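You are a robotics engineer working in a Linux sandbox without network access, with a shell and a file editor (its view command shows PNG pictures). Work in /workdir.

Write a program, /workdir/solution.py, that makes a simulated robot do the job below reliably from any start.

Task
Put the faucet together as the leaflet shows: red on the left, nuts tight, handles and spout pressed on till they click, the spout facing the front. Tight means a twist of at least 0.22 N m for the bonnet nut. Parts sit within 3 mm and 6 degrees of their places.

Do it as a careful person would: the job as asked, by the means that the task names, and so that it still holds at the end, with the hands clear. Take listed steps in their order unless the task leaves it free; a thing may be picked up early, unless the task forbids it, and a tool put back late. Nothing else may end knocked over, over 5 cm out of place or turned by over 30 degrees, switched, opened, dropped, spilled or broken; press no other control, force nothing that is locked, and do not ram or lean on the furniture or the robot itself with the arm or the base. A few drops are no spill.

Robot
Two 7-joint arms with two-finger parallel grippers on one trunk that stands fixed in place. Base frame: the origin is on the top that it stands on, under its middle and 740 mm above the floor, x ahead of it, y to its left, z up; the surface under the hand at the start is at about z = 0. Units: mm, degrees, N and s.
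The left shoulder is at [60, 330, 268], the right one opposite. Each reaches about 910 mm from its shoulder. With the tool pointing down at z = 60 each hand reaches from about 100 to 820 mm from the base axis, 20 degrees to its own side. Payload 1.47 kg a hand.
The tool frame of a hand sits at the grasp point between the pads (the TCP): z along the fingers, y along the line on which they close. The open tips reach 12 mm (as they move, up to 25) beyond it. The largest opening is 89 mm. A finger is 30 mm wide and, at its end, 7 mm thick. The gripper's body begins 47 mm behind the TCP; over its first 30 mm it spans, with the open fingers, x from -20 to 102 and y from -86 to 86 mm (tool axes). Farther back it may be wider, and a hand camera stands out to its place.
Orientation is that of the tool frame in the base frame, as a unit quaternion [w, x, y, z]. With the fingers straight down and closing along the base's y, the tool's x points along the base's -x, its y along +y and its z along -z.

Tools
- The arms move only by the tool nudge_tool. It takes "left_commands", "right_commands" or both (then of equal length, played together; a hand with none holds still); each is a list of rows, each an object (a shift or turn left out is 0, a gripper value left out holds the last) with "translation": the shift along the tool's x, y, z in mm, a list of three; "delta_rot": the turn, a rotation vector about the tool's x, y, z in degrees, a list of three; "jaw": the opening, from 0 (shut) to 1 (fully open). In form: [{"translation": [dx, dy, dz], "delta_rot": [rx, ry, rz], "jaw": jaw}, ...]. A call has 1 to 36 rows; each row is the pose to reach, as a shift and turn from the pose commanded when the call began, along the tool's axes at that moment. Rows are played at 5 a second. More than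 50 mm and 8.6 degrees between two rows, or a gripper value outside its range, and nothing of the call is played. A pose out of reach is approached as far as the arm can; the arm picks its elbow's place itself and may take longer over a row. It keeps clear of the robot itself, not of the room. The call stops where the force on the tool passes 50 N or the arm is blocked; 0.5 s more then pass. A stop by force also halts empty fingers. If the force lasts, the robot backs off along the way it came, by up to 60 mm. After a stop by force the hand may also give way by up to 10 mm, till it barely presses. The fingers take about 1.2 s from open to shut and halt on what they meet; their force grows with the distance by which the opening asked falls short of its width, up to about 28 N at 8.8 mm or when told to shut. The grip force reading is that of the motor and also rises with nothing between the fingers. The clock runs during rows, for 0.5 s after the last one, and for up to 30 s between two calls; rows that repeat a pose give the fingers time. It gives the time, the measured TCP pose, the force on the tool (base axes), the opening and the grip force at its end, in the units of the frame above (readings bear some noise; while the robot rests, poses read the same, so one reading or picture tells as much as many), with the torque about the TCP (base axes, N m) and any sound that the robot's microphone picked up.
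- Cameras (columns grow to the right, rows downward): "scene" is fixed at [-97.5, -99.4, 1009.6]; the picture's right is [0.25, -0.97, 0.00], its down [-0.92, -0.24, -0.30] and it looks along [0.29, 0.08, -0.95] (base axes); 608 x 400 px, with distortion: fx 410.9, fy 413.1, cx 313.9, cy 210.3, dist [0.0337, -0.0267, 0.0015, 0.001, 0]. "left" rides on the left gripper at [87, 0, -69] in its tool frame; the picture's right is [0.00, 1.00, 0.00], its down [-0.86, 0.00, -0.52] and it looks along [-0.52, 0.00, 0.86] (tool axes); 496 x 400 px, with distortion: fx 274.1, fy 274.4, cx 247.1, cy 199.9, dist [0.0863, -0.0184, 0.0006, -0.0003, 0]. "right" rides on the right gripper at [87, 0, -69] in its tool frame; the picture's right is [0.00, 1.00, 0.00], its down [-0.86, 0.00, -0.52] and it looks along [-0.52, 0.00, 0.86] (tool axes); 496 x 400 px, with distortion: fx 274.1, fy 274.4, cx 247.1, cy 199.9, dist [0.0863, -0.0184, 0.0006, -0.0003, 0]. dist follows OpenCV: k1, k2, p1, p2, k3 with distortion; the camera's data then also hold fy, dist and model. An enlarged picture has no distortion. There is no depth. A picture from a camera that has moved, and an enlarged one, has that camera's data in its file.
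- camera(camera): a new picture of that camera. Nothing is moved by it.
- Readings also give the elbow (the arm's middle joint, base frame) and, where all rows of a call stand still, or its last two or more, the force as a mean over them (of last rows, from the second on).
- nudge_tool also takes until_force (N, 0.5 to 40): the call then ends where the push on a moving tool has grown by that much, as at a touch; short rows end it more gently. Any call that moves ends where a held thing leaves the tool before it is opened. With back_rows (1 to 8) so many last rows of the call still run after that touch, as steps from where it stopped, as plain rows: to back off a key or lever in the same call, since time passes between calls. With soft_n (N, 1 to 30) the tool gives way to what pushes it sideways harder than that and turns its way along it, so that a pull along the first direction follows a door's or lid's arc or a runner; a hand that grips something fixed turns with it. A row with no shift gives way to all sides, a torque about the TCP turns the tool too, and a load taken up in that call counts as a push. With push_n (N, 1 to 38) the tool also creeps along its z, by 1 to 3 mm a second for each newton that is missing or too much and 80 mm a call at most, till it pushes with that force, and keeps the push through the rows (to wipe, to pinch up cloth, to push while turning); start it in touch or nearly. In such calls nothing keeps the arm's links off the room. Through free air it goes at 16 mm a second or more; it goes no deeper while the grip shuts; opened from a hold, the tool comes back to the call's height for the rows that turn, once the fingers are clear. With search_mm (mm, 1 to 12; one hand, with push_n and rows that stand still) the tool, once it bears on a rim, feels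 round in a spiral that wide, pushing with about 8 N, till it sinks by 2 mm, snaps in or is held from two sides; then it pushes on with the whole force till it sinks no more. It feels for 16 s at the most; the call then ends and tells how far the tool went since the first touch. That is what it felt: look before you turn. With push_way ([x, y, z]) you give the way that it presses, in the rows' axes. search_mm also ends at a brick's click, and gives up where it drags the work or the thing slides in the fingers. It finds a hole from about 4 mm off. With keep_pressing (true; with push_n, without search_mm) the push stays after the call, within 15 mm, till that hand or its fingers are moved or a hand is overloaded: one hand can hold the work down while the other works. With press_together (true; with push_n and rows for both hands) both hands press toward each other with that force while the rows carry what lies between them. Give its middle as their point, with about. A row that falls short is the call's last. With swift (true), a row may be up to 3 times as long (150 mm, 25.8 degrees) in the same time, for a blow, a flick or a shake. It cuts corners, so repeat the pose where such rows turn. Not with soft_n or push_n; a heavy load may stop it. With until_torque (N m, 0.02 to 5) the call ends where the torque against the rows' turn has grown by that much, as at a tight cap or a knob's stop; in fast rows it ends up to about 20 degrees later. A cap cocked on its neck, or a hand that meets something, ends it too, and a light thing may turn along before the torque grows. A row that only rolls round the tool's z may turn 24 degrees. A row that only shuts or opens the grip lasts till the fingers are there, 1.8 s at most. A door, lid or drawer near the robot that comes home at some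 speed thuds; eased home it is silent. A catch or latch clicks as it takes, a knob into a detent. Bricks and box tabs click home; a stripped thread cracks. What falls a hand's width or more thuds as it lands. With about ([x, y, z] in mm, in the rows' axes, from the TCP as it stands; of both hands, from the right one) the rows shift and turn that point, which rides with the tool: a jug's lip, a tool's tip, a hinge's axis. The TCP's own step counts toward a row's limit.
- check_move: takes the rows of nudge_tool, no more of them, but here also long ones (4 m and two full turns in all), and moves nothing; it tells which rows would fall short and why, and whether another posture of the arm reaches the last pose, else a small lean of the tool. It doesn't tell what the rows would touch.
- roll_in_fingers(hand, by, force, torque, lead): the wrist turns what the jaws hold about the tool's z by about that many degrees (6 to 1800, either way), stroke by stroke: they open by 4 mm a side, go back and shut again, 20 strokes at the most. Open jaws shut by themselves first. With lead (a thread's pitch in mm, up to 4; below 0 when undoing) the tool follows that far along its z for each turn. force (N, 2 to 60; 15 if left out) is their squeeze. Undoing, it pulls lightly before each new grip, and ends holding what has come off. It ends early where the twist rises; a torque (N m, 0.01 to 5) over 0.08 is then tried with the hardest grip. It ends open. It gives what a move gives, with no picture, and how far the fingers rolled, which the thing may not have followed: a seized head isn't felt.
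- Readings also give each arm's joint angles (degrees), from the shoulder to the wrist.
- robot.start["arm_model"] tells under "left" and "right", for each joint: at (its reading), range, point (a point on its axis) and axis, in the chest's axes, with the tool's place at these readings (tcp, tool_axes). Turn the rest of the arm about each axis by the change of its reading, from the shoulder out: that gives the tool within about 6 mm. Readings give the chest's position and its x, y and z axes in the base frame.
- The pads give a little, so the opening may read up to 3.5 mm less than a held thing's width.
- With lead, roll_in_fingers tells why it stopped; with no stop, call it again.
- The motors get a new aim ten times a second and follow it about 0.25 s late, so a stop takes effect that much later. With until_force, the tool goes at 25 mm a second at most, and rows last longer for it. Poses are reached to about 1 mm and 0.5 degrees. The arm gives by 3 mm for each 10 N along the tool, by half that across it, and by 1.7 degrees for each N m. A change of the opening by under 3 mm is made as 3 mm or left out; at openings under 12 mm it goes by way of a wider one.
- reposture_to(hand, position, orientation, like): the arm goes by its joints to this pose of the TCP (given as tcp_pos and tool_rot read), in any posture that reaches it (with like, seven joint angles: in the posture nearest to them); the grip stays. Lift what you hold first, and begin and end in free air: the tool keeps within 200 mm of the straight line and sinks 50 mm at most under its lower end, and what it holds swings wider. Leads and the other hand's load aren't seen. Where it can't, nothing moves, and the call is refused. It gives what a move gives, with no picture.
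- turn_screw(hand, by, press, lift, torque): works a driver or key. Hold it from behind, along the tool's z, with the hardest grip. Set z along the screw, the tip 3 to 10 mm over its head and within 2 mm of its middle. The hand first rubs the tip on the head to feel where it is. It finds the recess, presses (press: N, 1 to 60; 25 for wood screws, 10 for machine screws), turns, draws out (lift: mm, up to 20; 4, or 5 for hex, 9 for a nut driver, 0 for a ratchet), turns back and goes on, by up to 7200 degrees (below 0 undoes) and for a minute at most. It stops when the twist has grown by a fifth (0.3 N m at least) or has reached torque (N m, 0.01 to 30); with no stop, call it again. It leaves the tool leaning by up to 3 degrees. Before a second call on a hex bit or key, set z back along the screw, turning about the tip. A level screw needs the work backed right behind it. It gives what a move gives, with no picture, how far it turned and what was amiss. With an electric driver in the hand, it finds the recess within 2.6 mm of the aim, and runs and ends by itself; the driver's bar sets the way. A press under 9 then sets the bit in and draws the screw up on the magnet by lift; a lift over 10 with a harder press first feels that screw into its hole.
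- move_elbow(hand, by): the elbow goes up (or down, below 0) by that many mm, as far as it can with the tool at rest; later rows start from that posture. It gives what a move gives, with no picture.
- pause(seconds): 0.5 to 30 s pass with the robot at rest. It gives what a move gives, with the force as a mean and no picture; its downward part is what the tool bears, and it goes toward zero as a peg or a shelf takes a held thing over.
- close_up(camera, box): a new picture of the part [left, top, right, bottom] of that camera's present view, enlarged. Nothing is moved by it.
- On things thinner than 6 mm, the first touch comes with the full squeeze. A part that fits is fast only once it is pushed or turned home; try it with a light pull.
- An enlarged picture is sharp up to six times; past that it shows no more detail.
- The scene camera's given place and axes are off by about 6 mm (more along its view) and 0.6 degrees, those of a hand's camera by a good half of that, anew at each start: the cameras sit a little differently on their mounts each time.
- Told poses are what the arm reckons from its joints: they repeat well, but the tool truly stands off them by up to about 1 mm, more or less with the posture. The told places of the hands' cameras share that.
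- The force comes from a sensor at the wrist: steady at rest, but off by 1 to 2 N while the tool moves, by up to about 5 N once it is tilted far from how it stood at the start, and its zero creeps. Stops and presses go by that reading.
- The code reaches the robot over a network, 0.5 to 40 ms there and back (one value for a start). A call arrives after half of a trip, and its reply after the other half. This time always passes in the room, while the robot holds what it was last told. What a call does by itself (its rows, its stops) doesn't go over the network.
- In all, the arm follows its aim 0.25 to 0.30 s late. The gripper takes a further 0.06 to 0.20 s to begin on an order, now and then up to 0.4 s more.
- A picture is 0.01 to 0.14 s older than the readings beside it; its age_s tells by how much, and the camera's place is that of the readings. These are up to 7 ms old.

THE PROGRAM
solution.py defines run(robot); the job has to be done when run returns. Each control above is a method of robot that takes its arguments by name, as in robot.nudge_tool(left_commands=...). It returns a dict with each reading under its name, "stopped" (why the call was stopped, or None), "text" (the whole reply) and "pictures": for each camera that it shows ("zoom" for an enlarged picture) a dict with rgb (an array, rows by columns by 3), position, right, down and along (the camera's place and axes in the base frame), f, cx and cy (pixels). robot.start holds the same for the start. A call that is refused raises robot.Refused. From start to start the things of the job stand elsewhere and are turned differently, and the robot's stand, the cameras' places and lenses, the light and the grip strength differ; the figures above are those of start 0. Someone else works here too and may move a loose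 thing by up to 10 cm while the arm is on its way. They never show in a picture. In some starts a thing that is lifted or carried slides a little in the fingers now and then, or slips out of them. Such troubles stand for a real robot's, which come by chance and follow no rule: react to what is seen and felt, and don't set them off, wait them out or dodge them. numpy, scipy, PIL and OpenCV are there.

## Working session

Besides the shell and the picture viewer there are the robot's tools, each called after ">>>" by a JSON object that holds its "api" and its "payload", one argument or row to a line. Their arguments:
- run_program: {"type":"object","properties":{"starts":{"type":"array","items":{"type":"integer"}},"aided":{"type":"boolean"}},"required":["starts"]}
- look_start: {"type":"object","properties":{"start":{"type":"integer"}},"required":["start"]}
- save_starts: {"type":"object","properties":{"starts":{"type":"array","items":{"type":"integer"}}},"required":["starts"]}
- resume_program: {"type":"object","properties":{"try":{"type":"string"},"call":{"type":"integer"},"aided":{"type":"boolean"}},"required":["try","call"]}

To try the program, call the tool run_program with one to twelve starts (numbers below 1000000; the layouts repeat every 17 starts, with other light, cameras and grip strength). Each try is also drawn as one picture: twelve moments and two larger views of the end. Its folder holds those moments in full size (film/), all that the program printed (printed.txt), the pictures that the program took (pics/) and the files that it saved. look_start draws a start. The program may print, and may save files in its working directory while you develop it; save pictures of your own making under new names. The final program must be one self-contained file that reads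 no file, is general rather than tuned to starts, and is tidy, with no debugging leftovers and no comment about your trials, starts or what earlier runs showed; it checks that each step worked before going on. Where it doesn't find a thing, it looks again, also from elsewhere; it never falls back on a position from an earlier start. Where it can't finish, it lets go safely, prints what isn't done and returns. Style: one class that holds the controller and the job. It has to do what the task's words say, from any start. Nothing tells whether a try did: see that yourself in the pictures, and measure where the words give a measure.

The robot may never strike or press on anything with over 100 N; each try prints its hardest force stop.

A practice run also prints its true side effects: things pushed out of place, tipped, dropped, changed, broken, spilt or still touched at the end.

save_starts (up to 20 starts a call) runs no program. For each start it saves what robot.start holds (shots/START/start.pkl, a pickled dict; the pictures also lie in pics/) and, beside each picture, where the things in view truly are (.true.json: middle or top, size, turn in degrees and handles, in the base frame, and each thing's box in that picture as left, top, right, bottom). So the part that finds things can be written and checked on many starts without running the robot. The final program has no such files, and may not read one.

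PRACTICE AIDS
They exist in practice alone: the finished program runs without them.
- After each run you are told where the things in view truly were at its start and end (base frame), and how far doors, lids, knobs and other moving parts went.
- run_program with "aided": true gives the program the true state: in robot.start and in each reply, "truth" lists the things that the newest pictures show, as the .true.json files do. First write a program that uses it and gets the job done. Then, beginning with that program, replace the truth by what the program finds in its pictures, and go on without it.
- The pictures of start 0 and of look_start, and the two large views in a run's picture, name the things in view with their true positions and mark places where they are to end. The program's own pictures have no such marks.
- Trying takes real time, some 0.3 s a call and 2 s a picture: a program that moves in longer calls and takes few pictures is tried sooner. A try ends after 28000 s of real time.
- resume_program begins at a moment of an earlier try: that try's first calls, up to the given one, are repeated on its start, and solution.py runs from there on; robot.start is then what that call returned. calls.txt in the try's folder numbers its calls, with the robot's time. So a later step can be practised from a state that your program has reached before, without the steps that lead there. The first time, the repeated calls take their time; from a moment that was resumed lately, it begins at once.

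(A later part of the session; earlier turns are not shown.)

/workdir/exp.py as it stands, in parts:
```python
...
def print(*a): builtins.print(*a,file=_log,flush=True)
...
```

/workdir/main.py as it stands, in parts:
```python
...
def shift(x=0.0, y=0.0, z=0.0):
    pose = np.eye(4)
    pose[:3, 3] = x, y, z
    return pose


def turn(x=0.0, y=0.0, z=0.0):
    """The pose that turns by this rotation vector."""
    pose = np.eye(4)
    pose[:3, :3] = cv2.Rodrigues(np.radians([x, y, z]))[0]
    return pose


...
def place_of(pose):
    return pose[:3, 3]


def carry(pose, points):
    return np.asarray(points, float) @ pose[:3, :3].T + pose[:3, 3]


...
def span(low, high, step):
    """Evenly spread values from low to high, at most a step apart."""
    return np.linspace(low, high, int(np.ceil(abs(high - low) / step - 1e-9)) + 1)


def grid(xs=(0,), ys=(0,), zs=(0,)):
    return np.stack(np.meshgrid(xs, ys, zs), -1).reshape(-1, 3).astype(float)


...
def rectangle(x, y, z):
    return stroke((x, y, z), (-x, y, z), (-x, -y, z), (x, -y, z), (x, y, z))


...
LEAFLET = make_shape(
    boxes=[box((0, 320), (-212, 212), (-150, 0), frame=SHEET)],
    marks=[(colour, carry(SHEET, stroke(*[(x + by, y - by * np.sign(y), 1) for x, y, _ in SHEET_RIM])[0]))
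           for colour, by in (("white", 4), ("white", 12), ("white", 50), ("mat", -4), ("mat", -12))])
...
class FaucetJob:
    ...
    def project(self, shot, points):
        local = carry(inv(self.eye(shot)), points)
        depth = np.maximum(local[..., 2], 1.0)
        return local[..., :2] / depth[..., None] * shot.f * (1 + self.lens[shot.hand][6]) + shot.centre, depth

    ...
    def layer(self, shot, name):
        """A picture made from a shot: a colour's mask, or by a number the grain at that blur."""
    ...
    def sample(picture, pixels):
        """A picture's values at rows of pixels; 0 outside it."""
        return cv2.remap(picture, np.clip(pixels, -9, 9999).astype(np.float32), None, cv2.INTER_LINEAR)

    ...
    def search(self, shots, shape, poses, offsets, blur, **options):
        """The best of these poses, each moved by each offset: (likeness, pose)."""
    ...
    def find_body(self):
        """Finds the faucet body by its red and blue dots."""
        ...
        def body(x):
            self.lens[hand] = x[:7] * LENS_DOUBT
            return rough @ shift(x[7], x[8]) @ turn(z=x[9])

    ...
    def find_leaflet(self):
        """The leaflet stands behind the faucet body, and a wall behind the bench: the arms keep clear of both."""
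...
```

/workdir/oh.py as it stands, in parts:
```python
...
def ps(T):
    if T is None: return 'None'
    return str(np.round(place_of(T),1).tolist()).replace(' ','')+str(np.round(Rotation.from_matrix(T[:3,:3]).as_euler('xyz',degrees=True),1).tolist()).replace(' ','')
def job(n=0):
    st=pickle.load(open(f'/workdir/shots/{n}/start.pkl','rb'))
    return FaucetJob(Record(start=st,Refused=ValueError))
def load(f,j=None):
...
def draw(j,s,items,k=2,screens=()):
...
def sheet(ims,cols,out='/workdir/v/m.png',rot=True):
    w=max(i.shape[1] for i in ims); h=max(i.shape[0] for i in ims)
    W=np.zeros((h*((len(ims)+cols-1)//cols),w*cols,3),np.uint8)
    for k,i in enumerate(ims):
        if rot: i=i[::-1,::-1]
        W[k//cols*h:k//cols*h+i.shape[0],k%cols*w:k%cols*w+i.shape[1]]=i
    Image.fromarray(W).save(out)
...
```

>>> {"api": "run_program", "payload": {
  "starts": [58,51,52,53,54,55,56,57,59],
  "aided": true
}}

```text
start 58: the program ran to its end; ended at 1462 s after 825 calls; force stops 0; side effects: none; picture: runs/027_start58/film.png
truly, at the start (base frame, mm): hot cartridge middle [465.0, -241.0, 28.0], turned -5.0 degrees; trim bell middle [361.0, -614.0, 18.0], turned 125.0 degrees; cold cartridge middle [209.0, -79.0, 28.0], turned -103.0 degrees; trim bell middle [286.0, -708.0, 18.0], turned -22.0 degrees; spout collar middle [230.0, -305.0, 12.0], turned 83.0 degrees; lift rod middle [358.0, 137.0, 66.0], turned -105.0 degrees; bonnet nut middle [191.0, -405.0, 7.0], turned -78.0 degrees; hot handle middle [490.0, -541.0, 16.0], turned 14.0 degrees; bonnet nut middle [251.0, -460.0, 7.0], turned -103.0 degrees; cold handle middle [478.0, -352.0, 16.0], turned -80.0 degrees; faucet spout middle [396.0, -120.0, 13.0], turned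 -175.0 degrees; drilled block middle [367.0, 64.0, 14.0], turned -105.0 degrees; leaflet middle [658.0, -357.0, 133.0], turned -86.0 degrees
truly, at the end (base frame, mm): hot cartridge middle [370.0, -199.0, 73.0], turned 9.0 degrees; trim bell middle [370.0, -199.0, 62.0], turned -130.0 degrees; trim bell middle [370.0, -301.0, 62.0], turned 99.0 degrees; spout collar middle [363.0, -250.0, 56.0], turned 145.0 degrees; lift rod middle [392.0, -252.0, 104.0], turned -132.0 degrees; hot handle middle [370.0, -199.0, 101.0], turned 0.0 degrees; cold handle middle [370.0, -301.0, 101.0], turned -90.0 degrees; faucet spout middle [324.0, -250.0, 125.0], turned -90.0 degrees
hot handle: it doesn't go onto its seat
The faucet is put together.

start 51: the program ran to its end; ended at 102 s after 96 calls; force stops 0; side effects: none; picture: runs/027_start51/film.png
truly, at the start (base frame, mm): hot cartridge middle [284.0, -5.0, 28.0], turned 160.0 degrees; trim bell middle [217.0, 51.0, 18.0], turned -128.0 degrees; cold cartridge middle [161.0, 274.0, 28.0], turned 174.0 degrees; trim bell middle [240.0, -87.0, 18.0], turned -48.0 degrees; spout collar middle [430.0, -221.0, 12.0], turned -44.0 degrees; lift rod middle [327.0, 302.0, 66.0], turned -72.0 degrees; bonnet nut middle [257.0, -159.0, 7.0], turned -119.0 degrees; hot handle middle [369.0, -370.0, 16.0], turned -88.0 degrees; bonnet nut middle [137.0, -233.0, 7.0], turned -98.0 degrees; cold handle middle [344.0, -281.0, 16.0], turned -123.0 degrees; faucet spout middle [382.0, 207.0, 84.0], turned -72.0 degrees; leaflet middle [602.0, -75.0, 133.0], turned -87.0 degrees; drilled block middle [375.0, 246.0, 14.0], turned -72.0 degrees
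truly, at the end (base frame, mm): hot cartridge middle [284.0, -5.0, 28.0], turned 160.0 degrees; trim bell middle [217.0, 51.0, 18.0], turned -128.0 degrees; cold cartridge middle [161.0, 274.0, 28.0], turned 174.0 degrees; trim bell middle [240.0, -87.0, 18.0], turned -48.0 degrees; spout collar middle [430.0, -221.0, 12.0], turned -44.0 degrees; lift rod middle [327.0, 302.0, 66.0], turned -72.0 degrees; bonnet nut middle [257.0, -159.0, 7.0], turned -119.0 degrees; hot handle middle [369.0, -370.0, 16.0], turned -88.0 degrees; bonnet nut middle [137.0, -233.0, 7.0], turned -98.0 degrees; cold handle middle [344.0, -281.0, 16.0], turned -123.0 degrees; faucet spout middle [382.0, 207.0, 84.0], turned -72.0 degrees
faucet body: the leaflet is not in sight
faucet body: the leaflet is not in sight
faucet body: the leaflet is not in sight
faucet body: the leaflet is not in sight
faucet body: the leaflet is not in sight
faucet body: the leaflet is not in sight
faucet body: the leaflet is not in sight
faucet body: the leaflet is not in sight
Not fitted: hot cartridge, cold cartridge, hot bonnet nut, cold bonnet nut, hot trim bell, cold trim bell, spout collar, hot handle, cold handle, spout, lift rod

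start 52: the program ran to its end; ended at 1526 s after 926 calls; force stops 0; side effects: none; picture: runs/027_start52/film.png
truly, at the start (base frame, mm): hot cartridge middle [161.0, 191.0, 28.0], turned -126.0 degrees; trim bell middle [508.0, -142.0, 18.0], turned 11.0 degrees; cold cartridge middle [278.0, 162.0, 28.0], turned -174.0 degrees; spout collar middle [391.0, -484.0, 12.0], turned -23.0 degrees; lift rod middle [398.0, 244.0, 66.0], turned -79.0 degrees; bonnet nut middle [223.0, -342.0, 7.0], turned -115.0 degrees; hot handle middle [362.0, -407.0, 16.0], turned -89.0 degrees; bonnet nut middle [220.0, -435.0, 7.0], turned 49.0 degrees; cold handle middle [508.0, -365.0, 16.0], turned -85.0 degrees; faucet spout middle [440.0, 142.0, 84.0], turned -79.0 degrees; drilled block middle [438.0, 182.0, 14.0], turned -79.0 degrees; leaflet middle [671.0, -138.0, 133.0], turned -90.0 degrees
truly, at the end (base frame, mm): trim bell middle [370.0, -202.0, 62.0], turned 41.0 degrees; cold cartridge middle [370.0, -201.0, 73.0], turned 49.0 degrees; trim bell middle [370.0, -99.0, 62.0], turned -57.0 degrees; spout collar middle [363.0, -150.0, 56.0], turned 88.0 degrees; lift rod middle [393.0, -150.0, 104.0], turned -71.0 degrees; hot handle middle [370.0, -99.0, 101.0], turned -90.0 degrees; cold handle middle [370.0, -201.0, 101.0], turned 0.0 degrees; faucet spout middle [324.0, -149.0, 125.0], turned -91.0 degrees
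cold cartridge: a move ended early: stopped in row 15 (right hand): the held thing left the tool; the commanded pose is now the measured one
cold handle: a move ended early: stopped in row 4 (right hand): the held thing left the tool; the commanded pose is now the measured one
The faucet is put together.

start 53: the program ran to its end; ended at 1155 s after 690 calls; force stops 0; side effects: none; picture: runs/027_start53/film.png
truly, at the start (base frame, mm): hot cartridge middle [190.0, 76.0, 28.0], turned -168.0 degrees; trim bell middle [295.0, -607.0, 18.0], turned 12.0 degrees; cold cartridge middle [289.0, -29.0, 28.0], turned -43.0 degrees; trim bell middle [280.0, -178.0, 18.0], turned 10.0 degrees; spout collar middle [176.0, -264.0, 12.0], turned -78.0 degrees; lift rod middle [373.0, 189.0, 66.0], turned -86.0 degrees; bonnet nut middle [199.0, -388.0, 7.0], turned 56.0 degrees; hot handle middle [404.0, -534.0, 16.0], turned -63.0 degrees; bonnet nut middle [264.0, -453.0, 7.0], turned -106.0 degrees; cold handle middle [498.0, -336.0, 16.0], turned -58.0 degrees; faucet spout middle [403.0, 83.0, 84.0], turned -86.0 degrees; drilled block middle [406.0, 123.0, 14.0], turned -86.0 degrees
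truly, at the end (base frame, mm): hot cartridge middle [370.0, -149.0, 73.0], turned 148.0 degrees; trim bell middle [371.0, -250.0, 62.0], turned 116.0 degrees; cold cartridge middle [370.0, -251.0, 73.0], turned -104.0 degrees; trim bell middle [370.0, -150.0, 62.0], turned -35.0 degrees; spout collar middle [363.0, -200.0, 56.0], turned -45.0 degrees; lift rod middle [393.0, -201.0, 104.0], turned -134.0 degrees; bonnet nut middle [370.0, -251.0, 68.0], turned 14.0 degrees; hot handle middle [370.0, -149.0, 101.0], turned 0.0 degrees; cold handle middle [370.0, -251.0, 101.0], turned -90.0 degrees; faucet spout middle [324.0, -200.0, 125.0], turned -90.0 degrees
The faucet is put together.

start 54: the program ran to its end; ended at 1184 s after 731 calls; force stops 0; side effects: none; picture: runs/027_start54/film.png
truly, at the start (base frame, mm): hot cartridge middle [314.0, 172.0, 28.0], turned -32.0 degrees; trim bell middle [481.0, -49.0, 18.0], turned 177.0 degrees; cold cartridge middle [462.0, 152.0, 28.0], turned 138.0 degrees; trim bell middle [249.0, -337.0, 18.0], turned -105.0 degrees; spout collar middle [280.0, 20.0, 12.0], turned 173.0 degrees; lift rod middle [253.0, 392.0, 66.0], turned -88.0 degrees; bonnet nut middle [262.0, -77.0, 7.0], turned -103.0 degrees; hot handle middle [395.0, -263.0, 16.0], turned -79.0 degrees; bonnet nut middle [173.0, -210.0, 7.0], turned -139.0 degrees; cold handle middle [424.0, -140.0, 16.0], turned -101.0 degrees; faucet spout middle [278.0, 285.0, 84.0], turned -88.0 degrees; leaflet middle [642.0, -74.0, 133.0], turned -88.0 degrees; drilled block middle [282.0, 325.0, 14.0], turned -88.0 degrees
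truly, at the end (base frame, mm): hot cartridge middle [370.0, 101.0, 73.0], turned 89.0 degrees; trim bell middle [370.0, 101.0, 62.0], turned 162.0 degrees; cold cartridge middle [370.0, -1.0, 73.0], turned 138.0 degrees; spout collar middle [363.0, 50.0, 56.0], turned 89.0 degrees; lift rod middle [391.0, 50.0, 104.0], turned -128.0 degrees; bonnet nut middle [370.0, -1.0, 68.0], turned -88.0 degrees; hot handle middle [370.0, 101.0, 101.0], turned 0.0 degrees; cold handle middle [370.0, -1.0, 101.0], turned 0.0 degrees; faucet spout middle [324.0, 49.0, 125.0], turned -88.0 degrees
The faucet is put together.

start 55: the program ran to its end; ended at 1122 s after 654 calls; force stops 0; side effects: none; picture: runs/027_start55/film.png
truly, at the start (base frame, mm): hot cartridge middle [417.0, 52.0, 28.0], turned -73.0 degrees; trim bell middle [180.0, 9.0, 18.0], turned -58.0 degrees; cold cartridge middle [256.0, -39.0, 28.0], turned 172.0 degrees; trim bell middle [448.0, -14.0, 18.0], turned 110.0 degrees; spout collar middle [118.0, -133.0, 12.0], turned 102.0 degrees; lift rod middle [380.0, 382.0, 66.0], turned -122.0 degrees; bonnet nut middle [265.0, -195.0, 7.0], turned -68.0 degrees; hot handle middle [435.0, -302.0, 16.0], turned 90.0 degrees; bonnet nut middle [317.0, -275.0, 7.0], turned -77.0 degrees; cold handle middle [343.0, -199.0, 16.0], turned -59.0 degrees; faucet spout middle [342.0, 279.0, 84.0], turned -122.0 degrees; leaflet middle [611.0, 75.0, 133.0], turned -87.0 degrees; drilled block middle [368.0, 310.0, 14.0], turned -122.0 degrees
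truly, at the end (base frame, mm): hot cartridge middle [320.0, 51.0, 73.0], turned -58.0 degrees; trim bell middle [320.0, -52.0, 62.0], turned -43.0 degrees; trim bell middle [319.0, 50.0, 62.0], turned 95.0 degrees; spout collar middle [313.0, 0.0, 56.0], turned 101.0 degrees; lift rod middle [343.0, 0.0, 104.0], turned -151.0 degrees; hot handle middle [320.0, 51.0, 101.0], turned -179.0 degrees; cold handle middle [320.0, -51.0, 101.0], turned 0.0 degrees; faucet spout middle [274.0, -1.0, 125.0], turned -89.0 degrees
The faucet is put together.

start 56: the program ran to its end; ended at 778 s after 457 calls; force stops 0; side effects: fc bell1 is still touched; picture: runs/027_start56/film.png
truly, at the start (base frame, mm): hot cartridge middle [224.0, 58.0, 28.0], turned 104.0 degrees; trim bell middle [425.0, -8.0, 18.0], turned -170.0 degrees; cold cartridge middle [419.0, 278.0, 28.0], turned 7.0 degrees; trim bell middle [26.0, -190.0, 18.0], turned 107.0 degrees; spout collar middle [509.0, -361.0, 12.0], turned -164.0 degrees; lift rod middle [194.0, 376.0, 66.0], turned -66.0 degrees; bonnet nut middle [342.0, -234.0, 7.0], turned -89.0 degrees; hot handle middle [384.0, -332.0, 16.0], turned -150.0 degrees; bonnet nut middle [122.0, -188.0, 7.0], turned 133.0 degrees; cold handle middle [478.0, -203.0, 16.0], turned -90.0 degrees; faucet spout middle [258.0, 287.0, 84.0], turned -66.0 degrees; leaflet middle [592.0, 89.0, 133.0], turned -86.0 degrees; drilled block middle [247.0, 326.0, 14.0], turned -66.0 degrees
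truly, at the end (base frame, mm): hot cartridge middle [320.0, 51.0, 73.0], turned 104.0 degrees; trim bell middle [321.0, 50.0, 62.0], turned 174.0 degrees; cold cartridge middle [320.0, -51.0, 73.0], turned -38.0 degrees; trim bell middle [27.0, -191.0, 532.0], turned 107.0 degrees; spout collar middle [509.0, -361.0, 12.0], turned -164.0 degrees; lift rod middle [194.0, 376.0, 66.0], turned -66.0 degrees; bonnet nut middle [320.0, 51.0, 68.0], turned -87.0 degrees; hot handle middle [384.0, -332.0, 16.0], turned -150.0 degrees; bonnet nut middle [320.0, -51.0, 68.0], turned 45.0 degrees; cold handle middle [478.0, -203.0, 16.0], turned -90.0 degrees; faucet spout middle [258.0, 287.0, 84.0], turned -66.0 degrees
cold trim bell: there is no clear way for the hand
cold trim bell: there is no clear way for the hand
cold trim bell: there is no clear way for the hand
cold trim bell: there is no clear way for the hand
cold trim bell: there is no clear way for the hand
cold trim bell: there is no clear way for the hand
cold trim bell: there is no clear way for the hand
cold trim bell: a move ended early: out of reach
robot: a move ended early: out of reach
robot: a move ended early: out of reach
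robot: a move ended early: out of reach
robot: a move ended early: out of reach
robot: a move ended early: out of reach
robot: a move ended early: out of reach
robot: a move ended early: out of reach
robot: a move ended early: out of reach
Not fitted: cold trim bell, spout collar, hot handle, cold handle, spout, lift rod

start 57: the program ran to its end; ended at 1300 s after 776 calls; force stops 0; side effects: none; picture: runs/027_start57/film.png
truly, at the start (base frame, mm): hot cartridge middle [199.0, 456.0, 28.0], turned 149.0 degrees; trim bell middle [430.0, -328.0, 18.0], turned 150.0 degrees; cold cartridge middle [358.0, 212.0, 28.0], turned -103.0 degrees; trim bell middle [128.0, -218.0, 18.0], turned -81.0 degrees; spout collar middle [316.0, -339.0, 12.0], turned -112.0 degrees; lift rod middle [196.0, 343.0, 66.0], turned -74.0 degrees; bonnet nut middle [175.0, -34.0, 7.0], turned 96.0 degrees; hot handle middle [333.0, -253.0, 16.0], turned -91.0 degrees; bonnet nut middle [218.0, -105.0, 7.0], turned -91.0 degrees; cold handle middle [456.0, -124.0, 16.0], turned -109.0 degrees; faucet spout middle [247.0, 246.0, 84.0], turned -74.0 degrees; drilled block middle [241.0, 286.0, 14.0], turned -74.0 degrees; leaflet middle [659.0, 23.0, 133.0], turned -91.0 degrees
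truly, at the end (base frame, mm): trim bell middle [371.0, 101.0, 62.0], turned -150.0 degrees; cold cartridge middle [370.0, -1.0, 73.0], turned -133.0 degrees; trim bell middle [369.0, -1.0, 62.0], turned -155.0 degrees; spout collar middle [362.0, 50.0, 56.0], turned -35.0 degrees; lift rod middle [395.0, 49.0, 104.0], turned -79.0 degrees; hot handle middle [370.0, 101.0, 101.0], turned 0.0 degrees; cold handle middle [370.0, -1.0, 101.0], turned -90.0 degrees; faucet spout middle [324.0, 51.0, 125.0], turned -92.0 degrees
cold bonnet nut: it is no longer where it was
The faucet is put together.

start 59: the program ran to its end; ended at 3967 s after 2000 calls; force stops 0; side effects: none; picture: runs/027_start59/film.png
truly, at the start (base frame, mm): hot cartridge middle [366.0, 144.0, 28.0], turned 145.0 degrees; trim bell middle [295.0, 14.0, 18.0], turned 59.0 degrees; cold cartridge middle [196.0, -19.0, 28.0], turned -109.0 degrees; trim bell middle [445.0, -487.0, 18.0], turned 32.0 degrees; spout collar middle [273.0, -94.0, 12.0], turned -175.0 degrees; lift rod middle [205.0, 239.0, 66.0], turned -86.0 degrees; bonnet nut middle [195.0, -112.0, 7.0], turned -97.0 degrees; hot handle middle [399.0, -392.0, 16.0], turned -70.0 degrees; bonnet nut middle [374.0, -234.0, 7.0], turned -80.0 degrees; cold handle middle [539.0, -252.0, 16.0], turned -98.0 degrees; faucet spout middle [235.0, 133.0, 84.0], turned -86.0 degrees; leaflet middle [568.0, 58.0, 133.0], turned -88.0 degrees; drilled block middle [237.0, 173.0, 14.0], turned -86.0 degrees
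truly, at the end (base frame, mm): hot cartridge middle [370.0, 1.0, 73.0], turned 129.0 degrees; trim bell middle [371.0, 2.0, 62.0], turned 179.0 degrees; cold cartridge middle [370.0, -101.0, 73.0], turned -139.0 degrees; trim bell middle [371.0, -101.0, 62.0], turned 106.0 degrees; spout collar middle [363.0, -49.0, 56.0], turned 173.0 degrees; hot handle middle [370.0, 1.0, 101.0], turned 91.0 degrees; bonnet nut middle [370.0, 1.0, 68.0], turned -49.0 degrees; cold handle middle [587.0, -135.0, 19.0], turned 54.0 degrees; faucet spout middle [235.0, 133.0, 84.0], turned -86.0 degrees; drilled block middle [237.0, 173.0, 14.0], turned -86.0 degrees; leaflet middle [568.0, 58.0, 133.0], turned -88.0 degrees
spout collar: a move ended early: stopped in row 6 (right hand): the held thing left the tool; the commanded pose is now the measured one
hot handle: it is no longer where it was
cold handle: a move ended early: stopped in row 8 (right hand): the held thing left the tool; the commanded pose is now the measured one
cold handle: it is not in sight
cold handle: it is not in sight
cold handle: it is not in sight
cold handle: it is not in sight
cold handle: it is not in sight
cold handle: it is not in sight
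CRASH KeyError: 'time cap'
```

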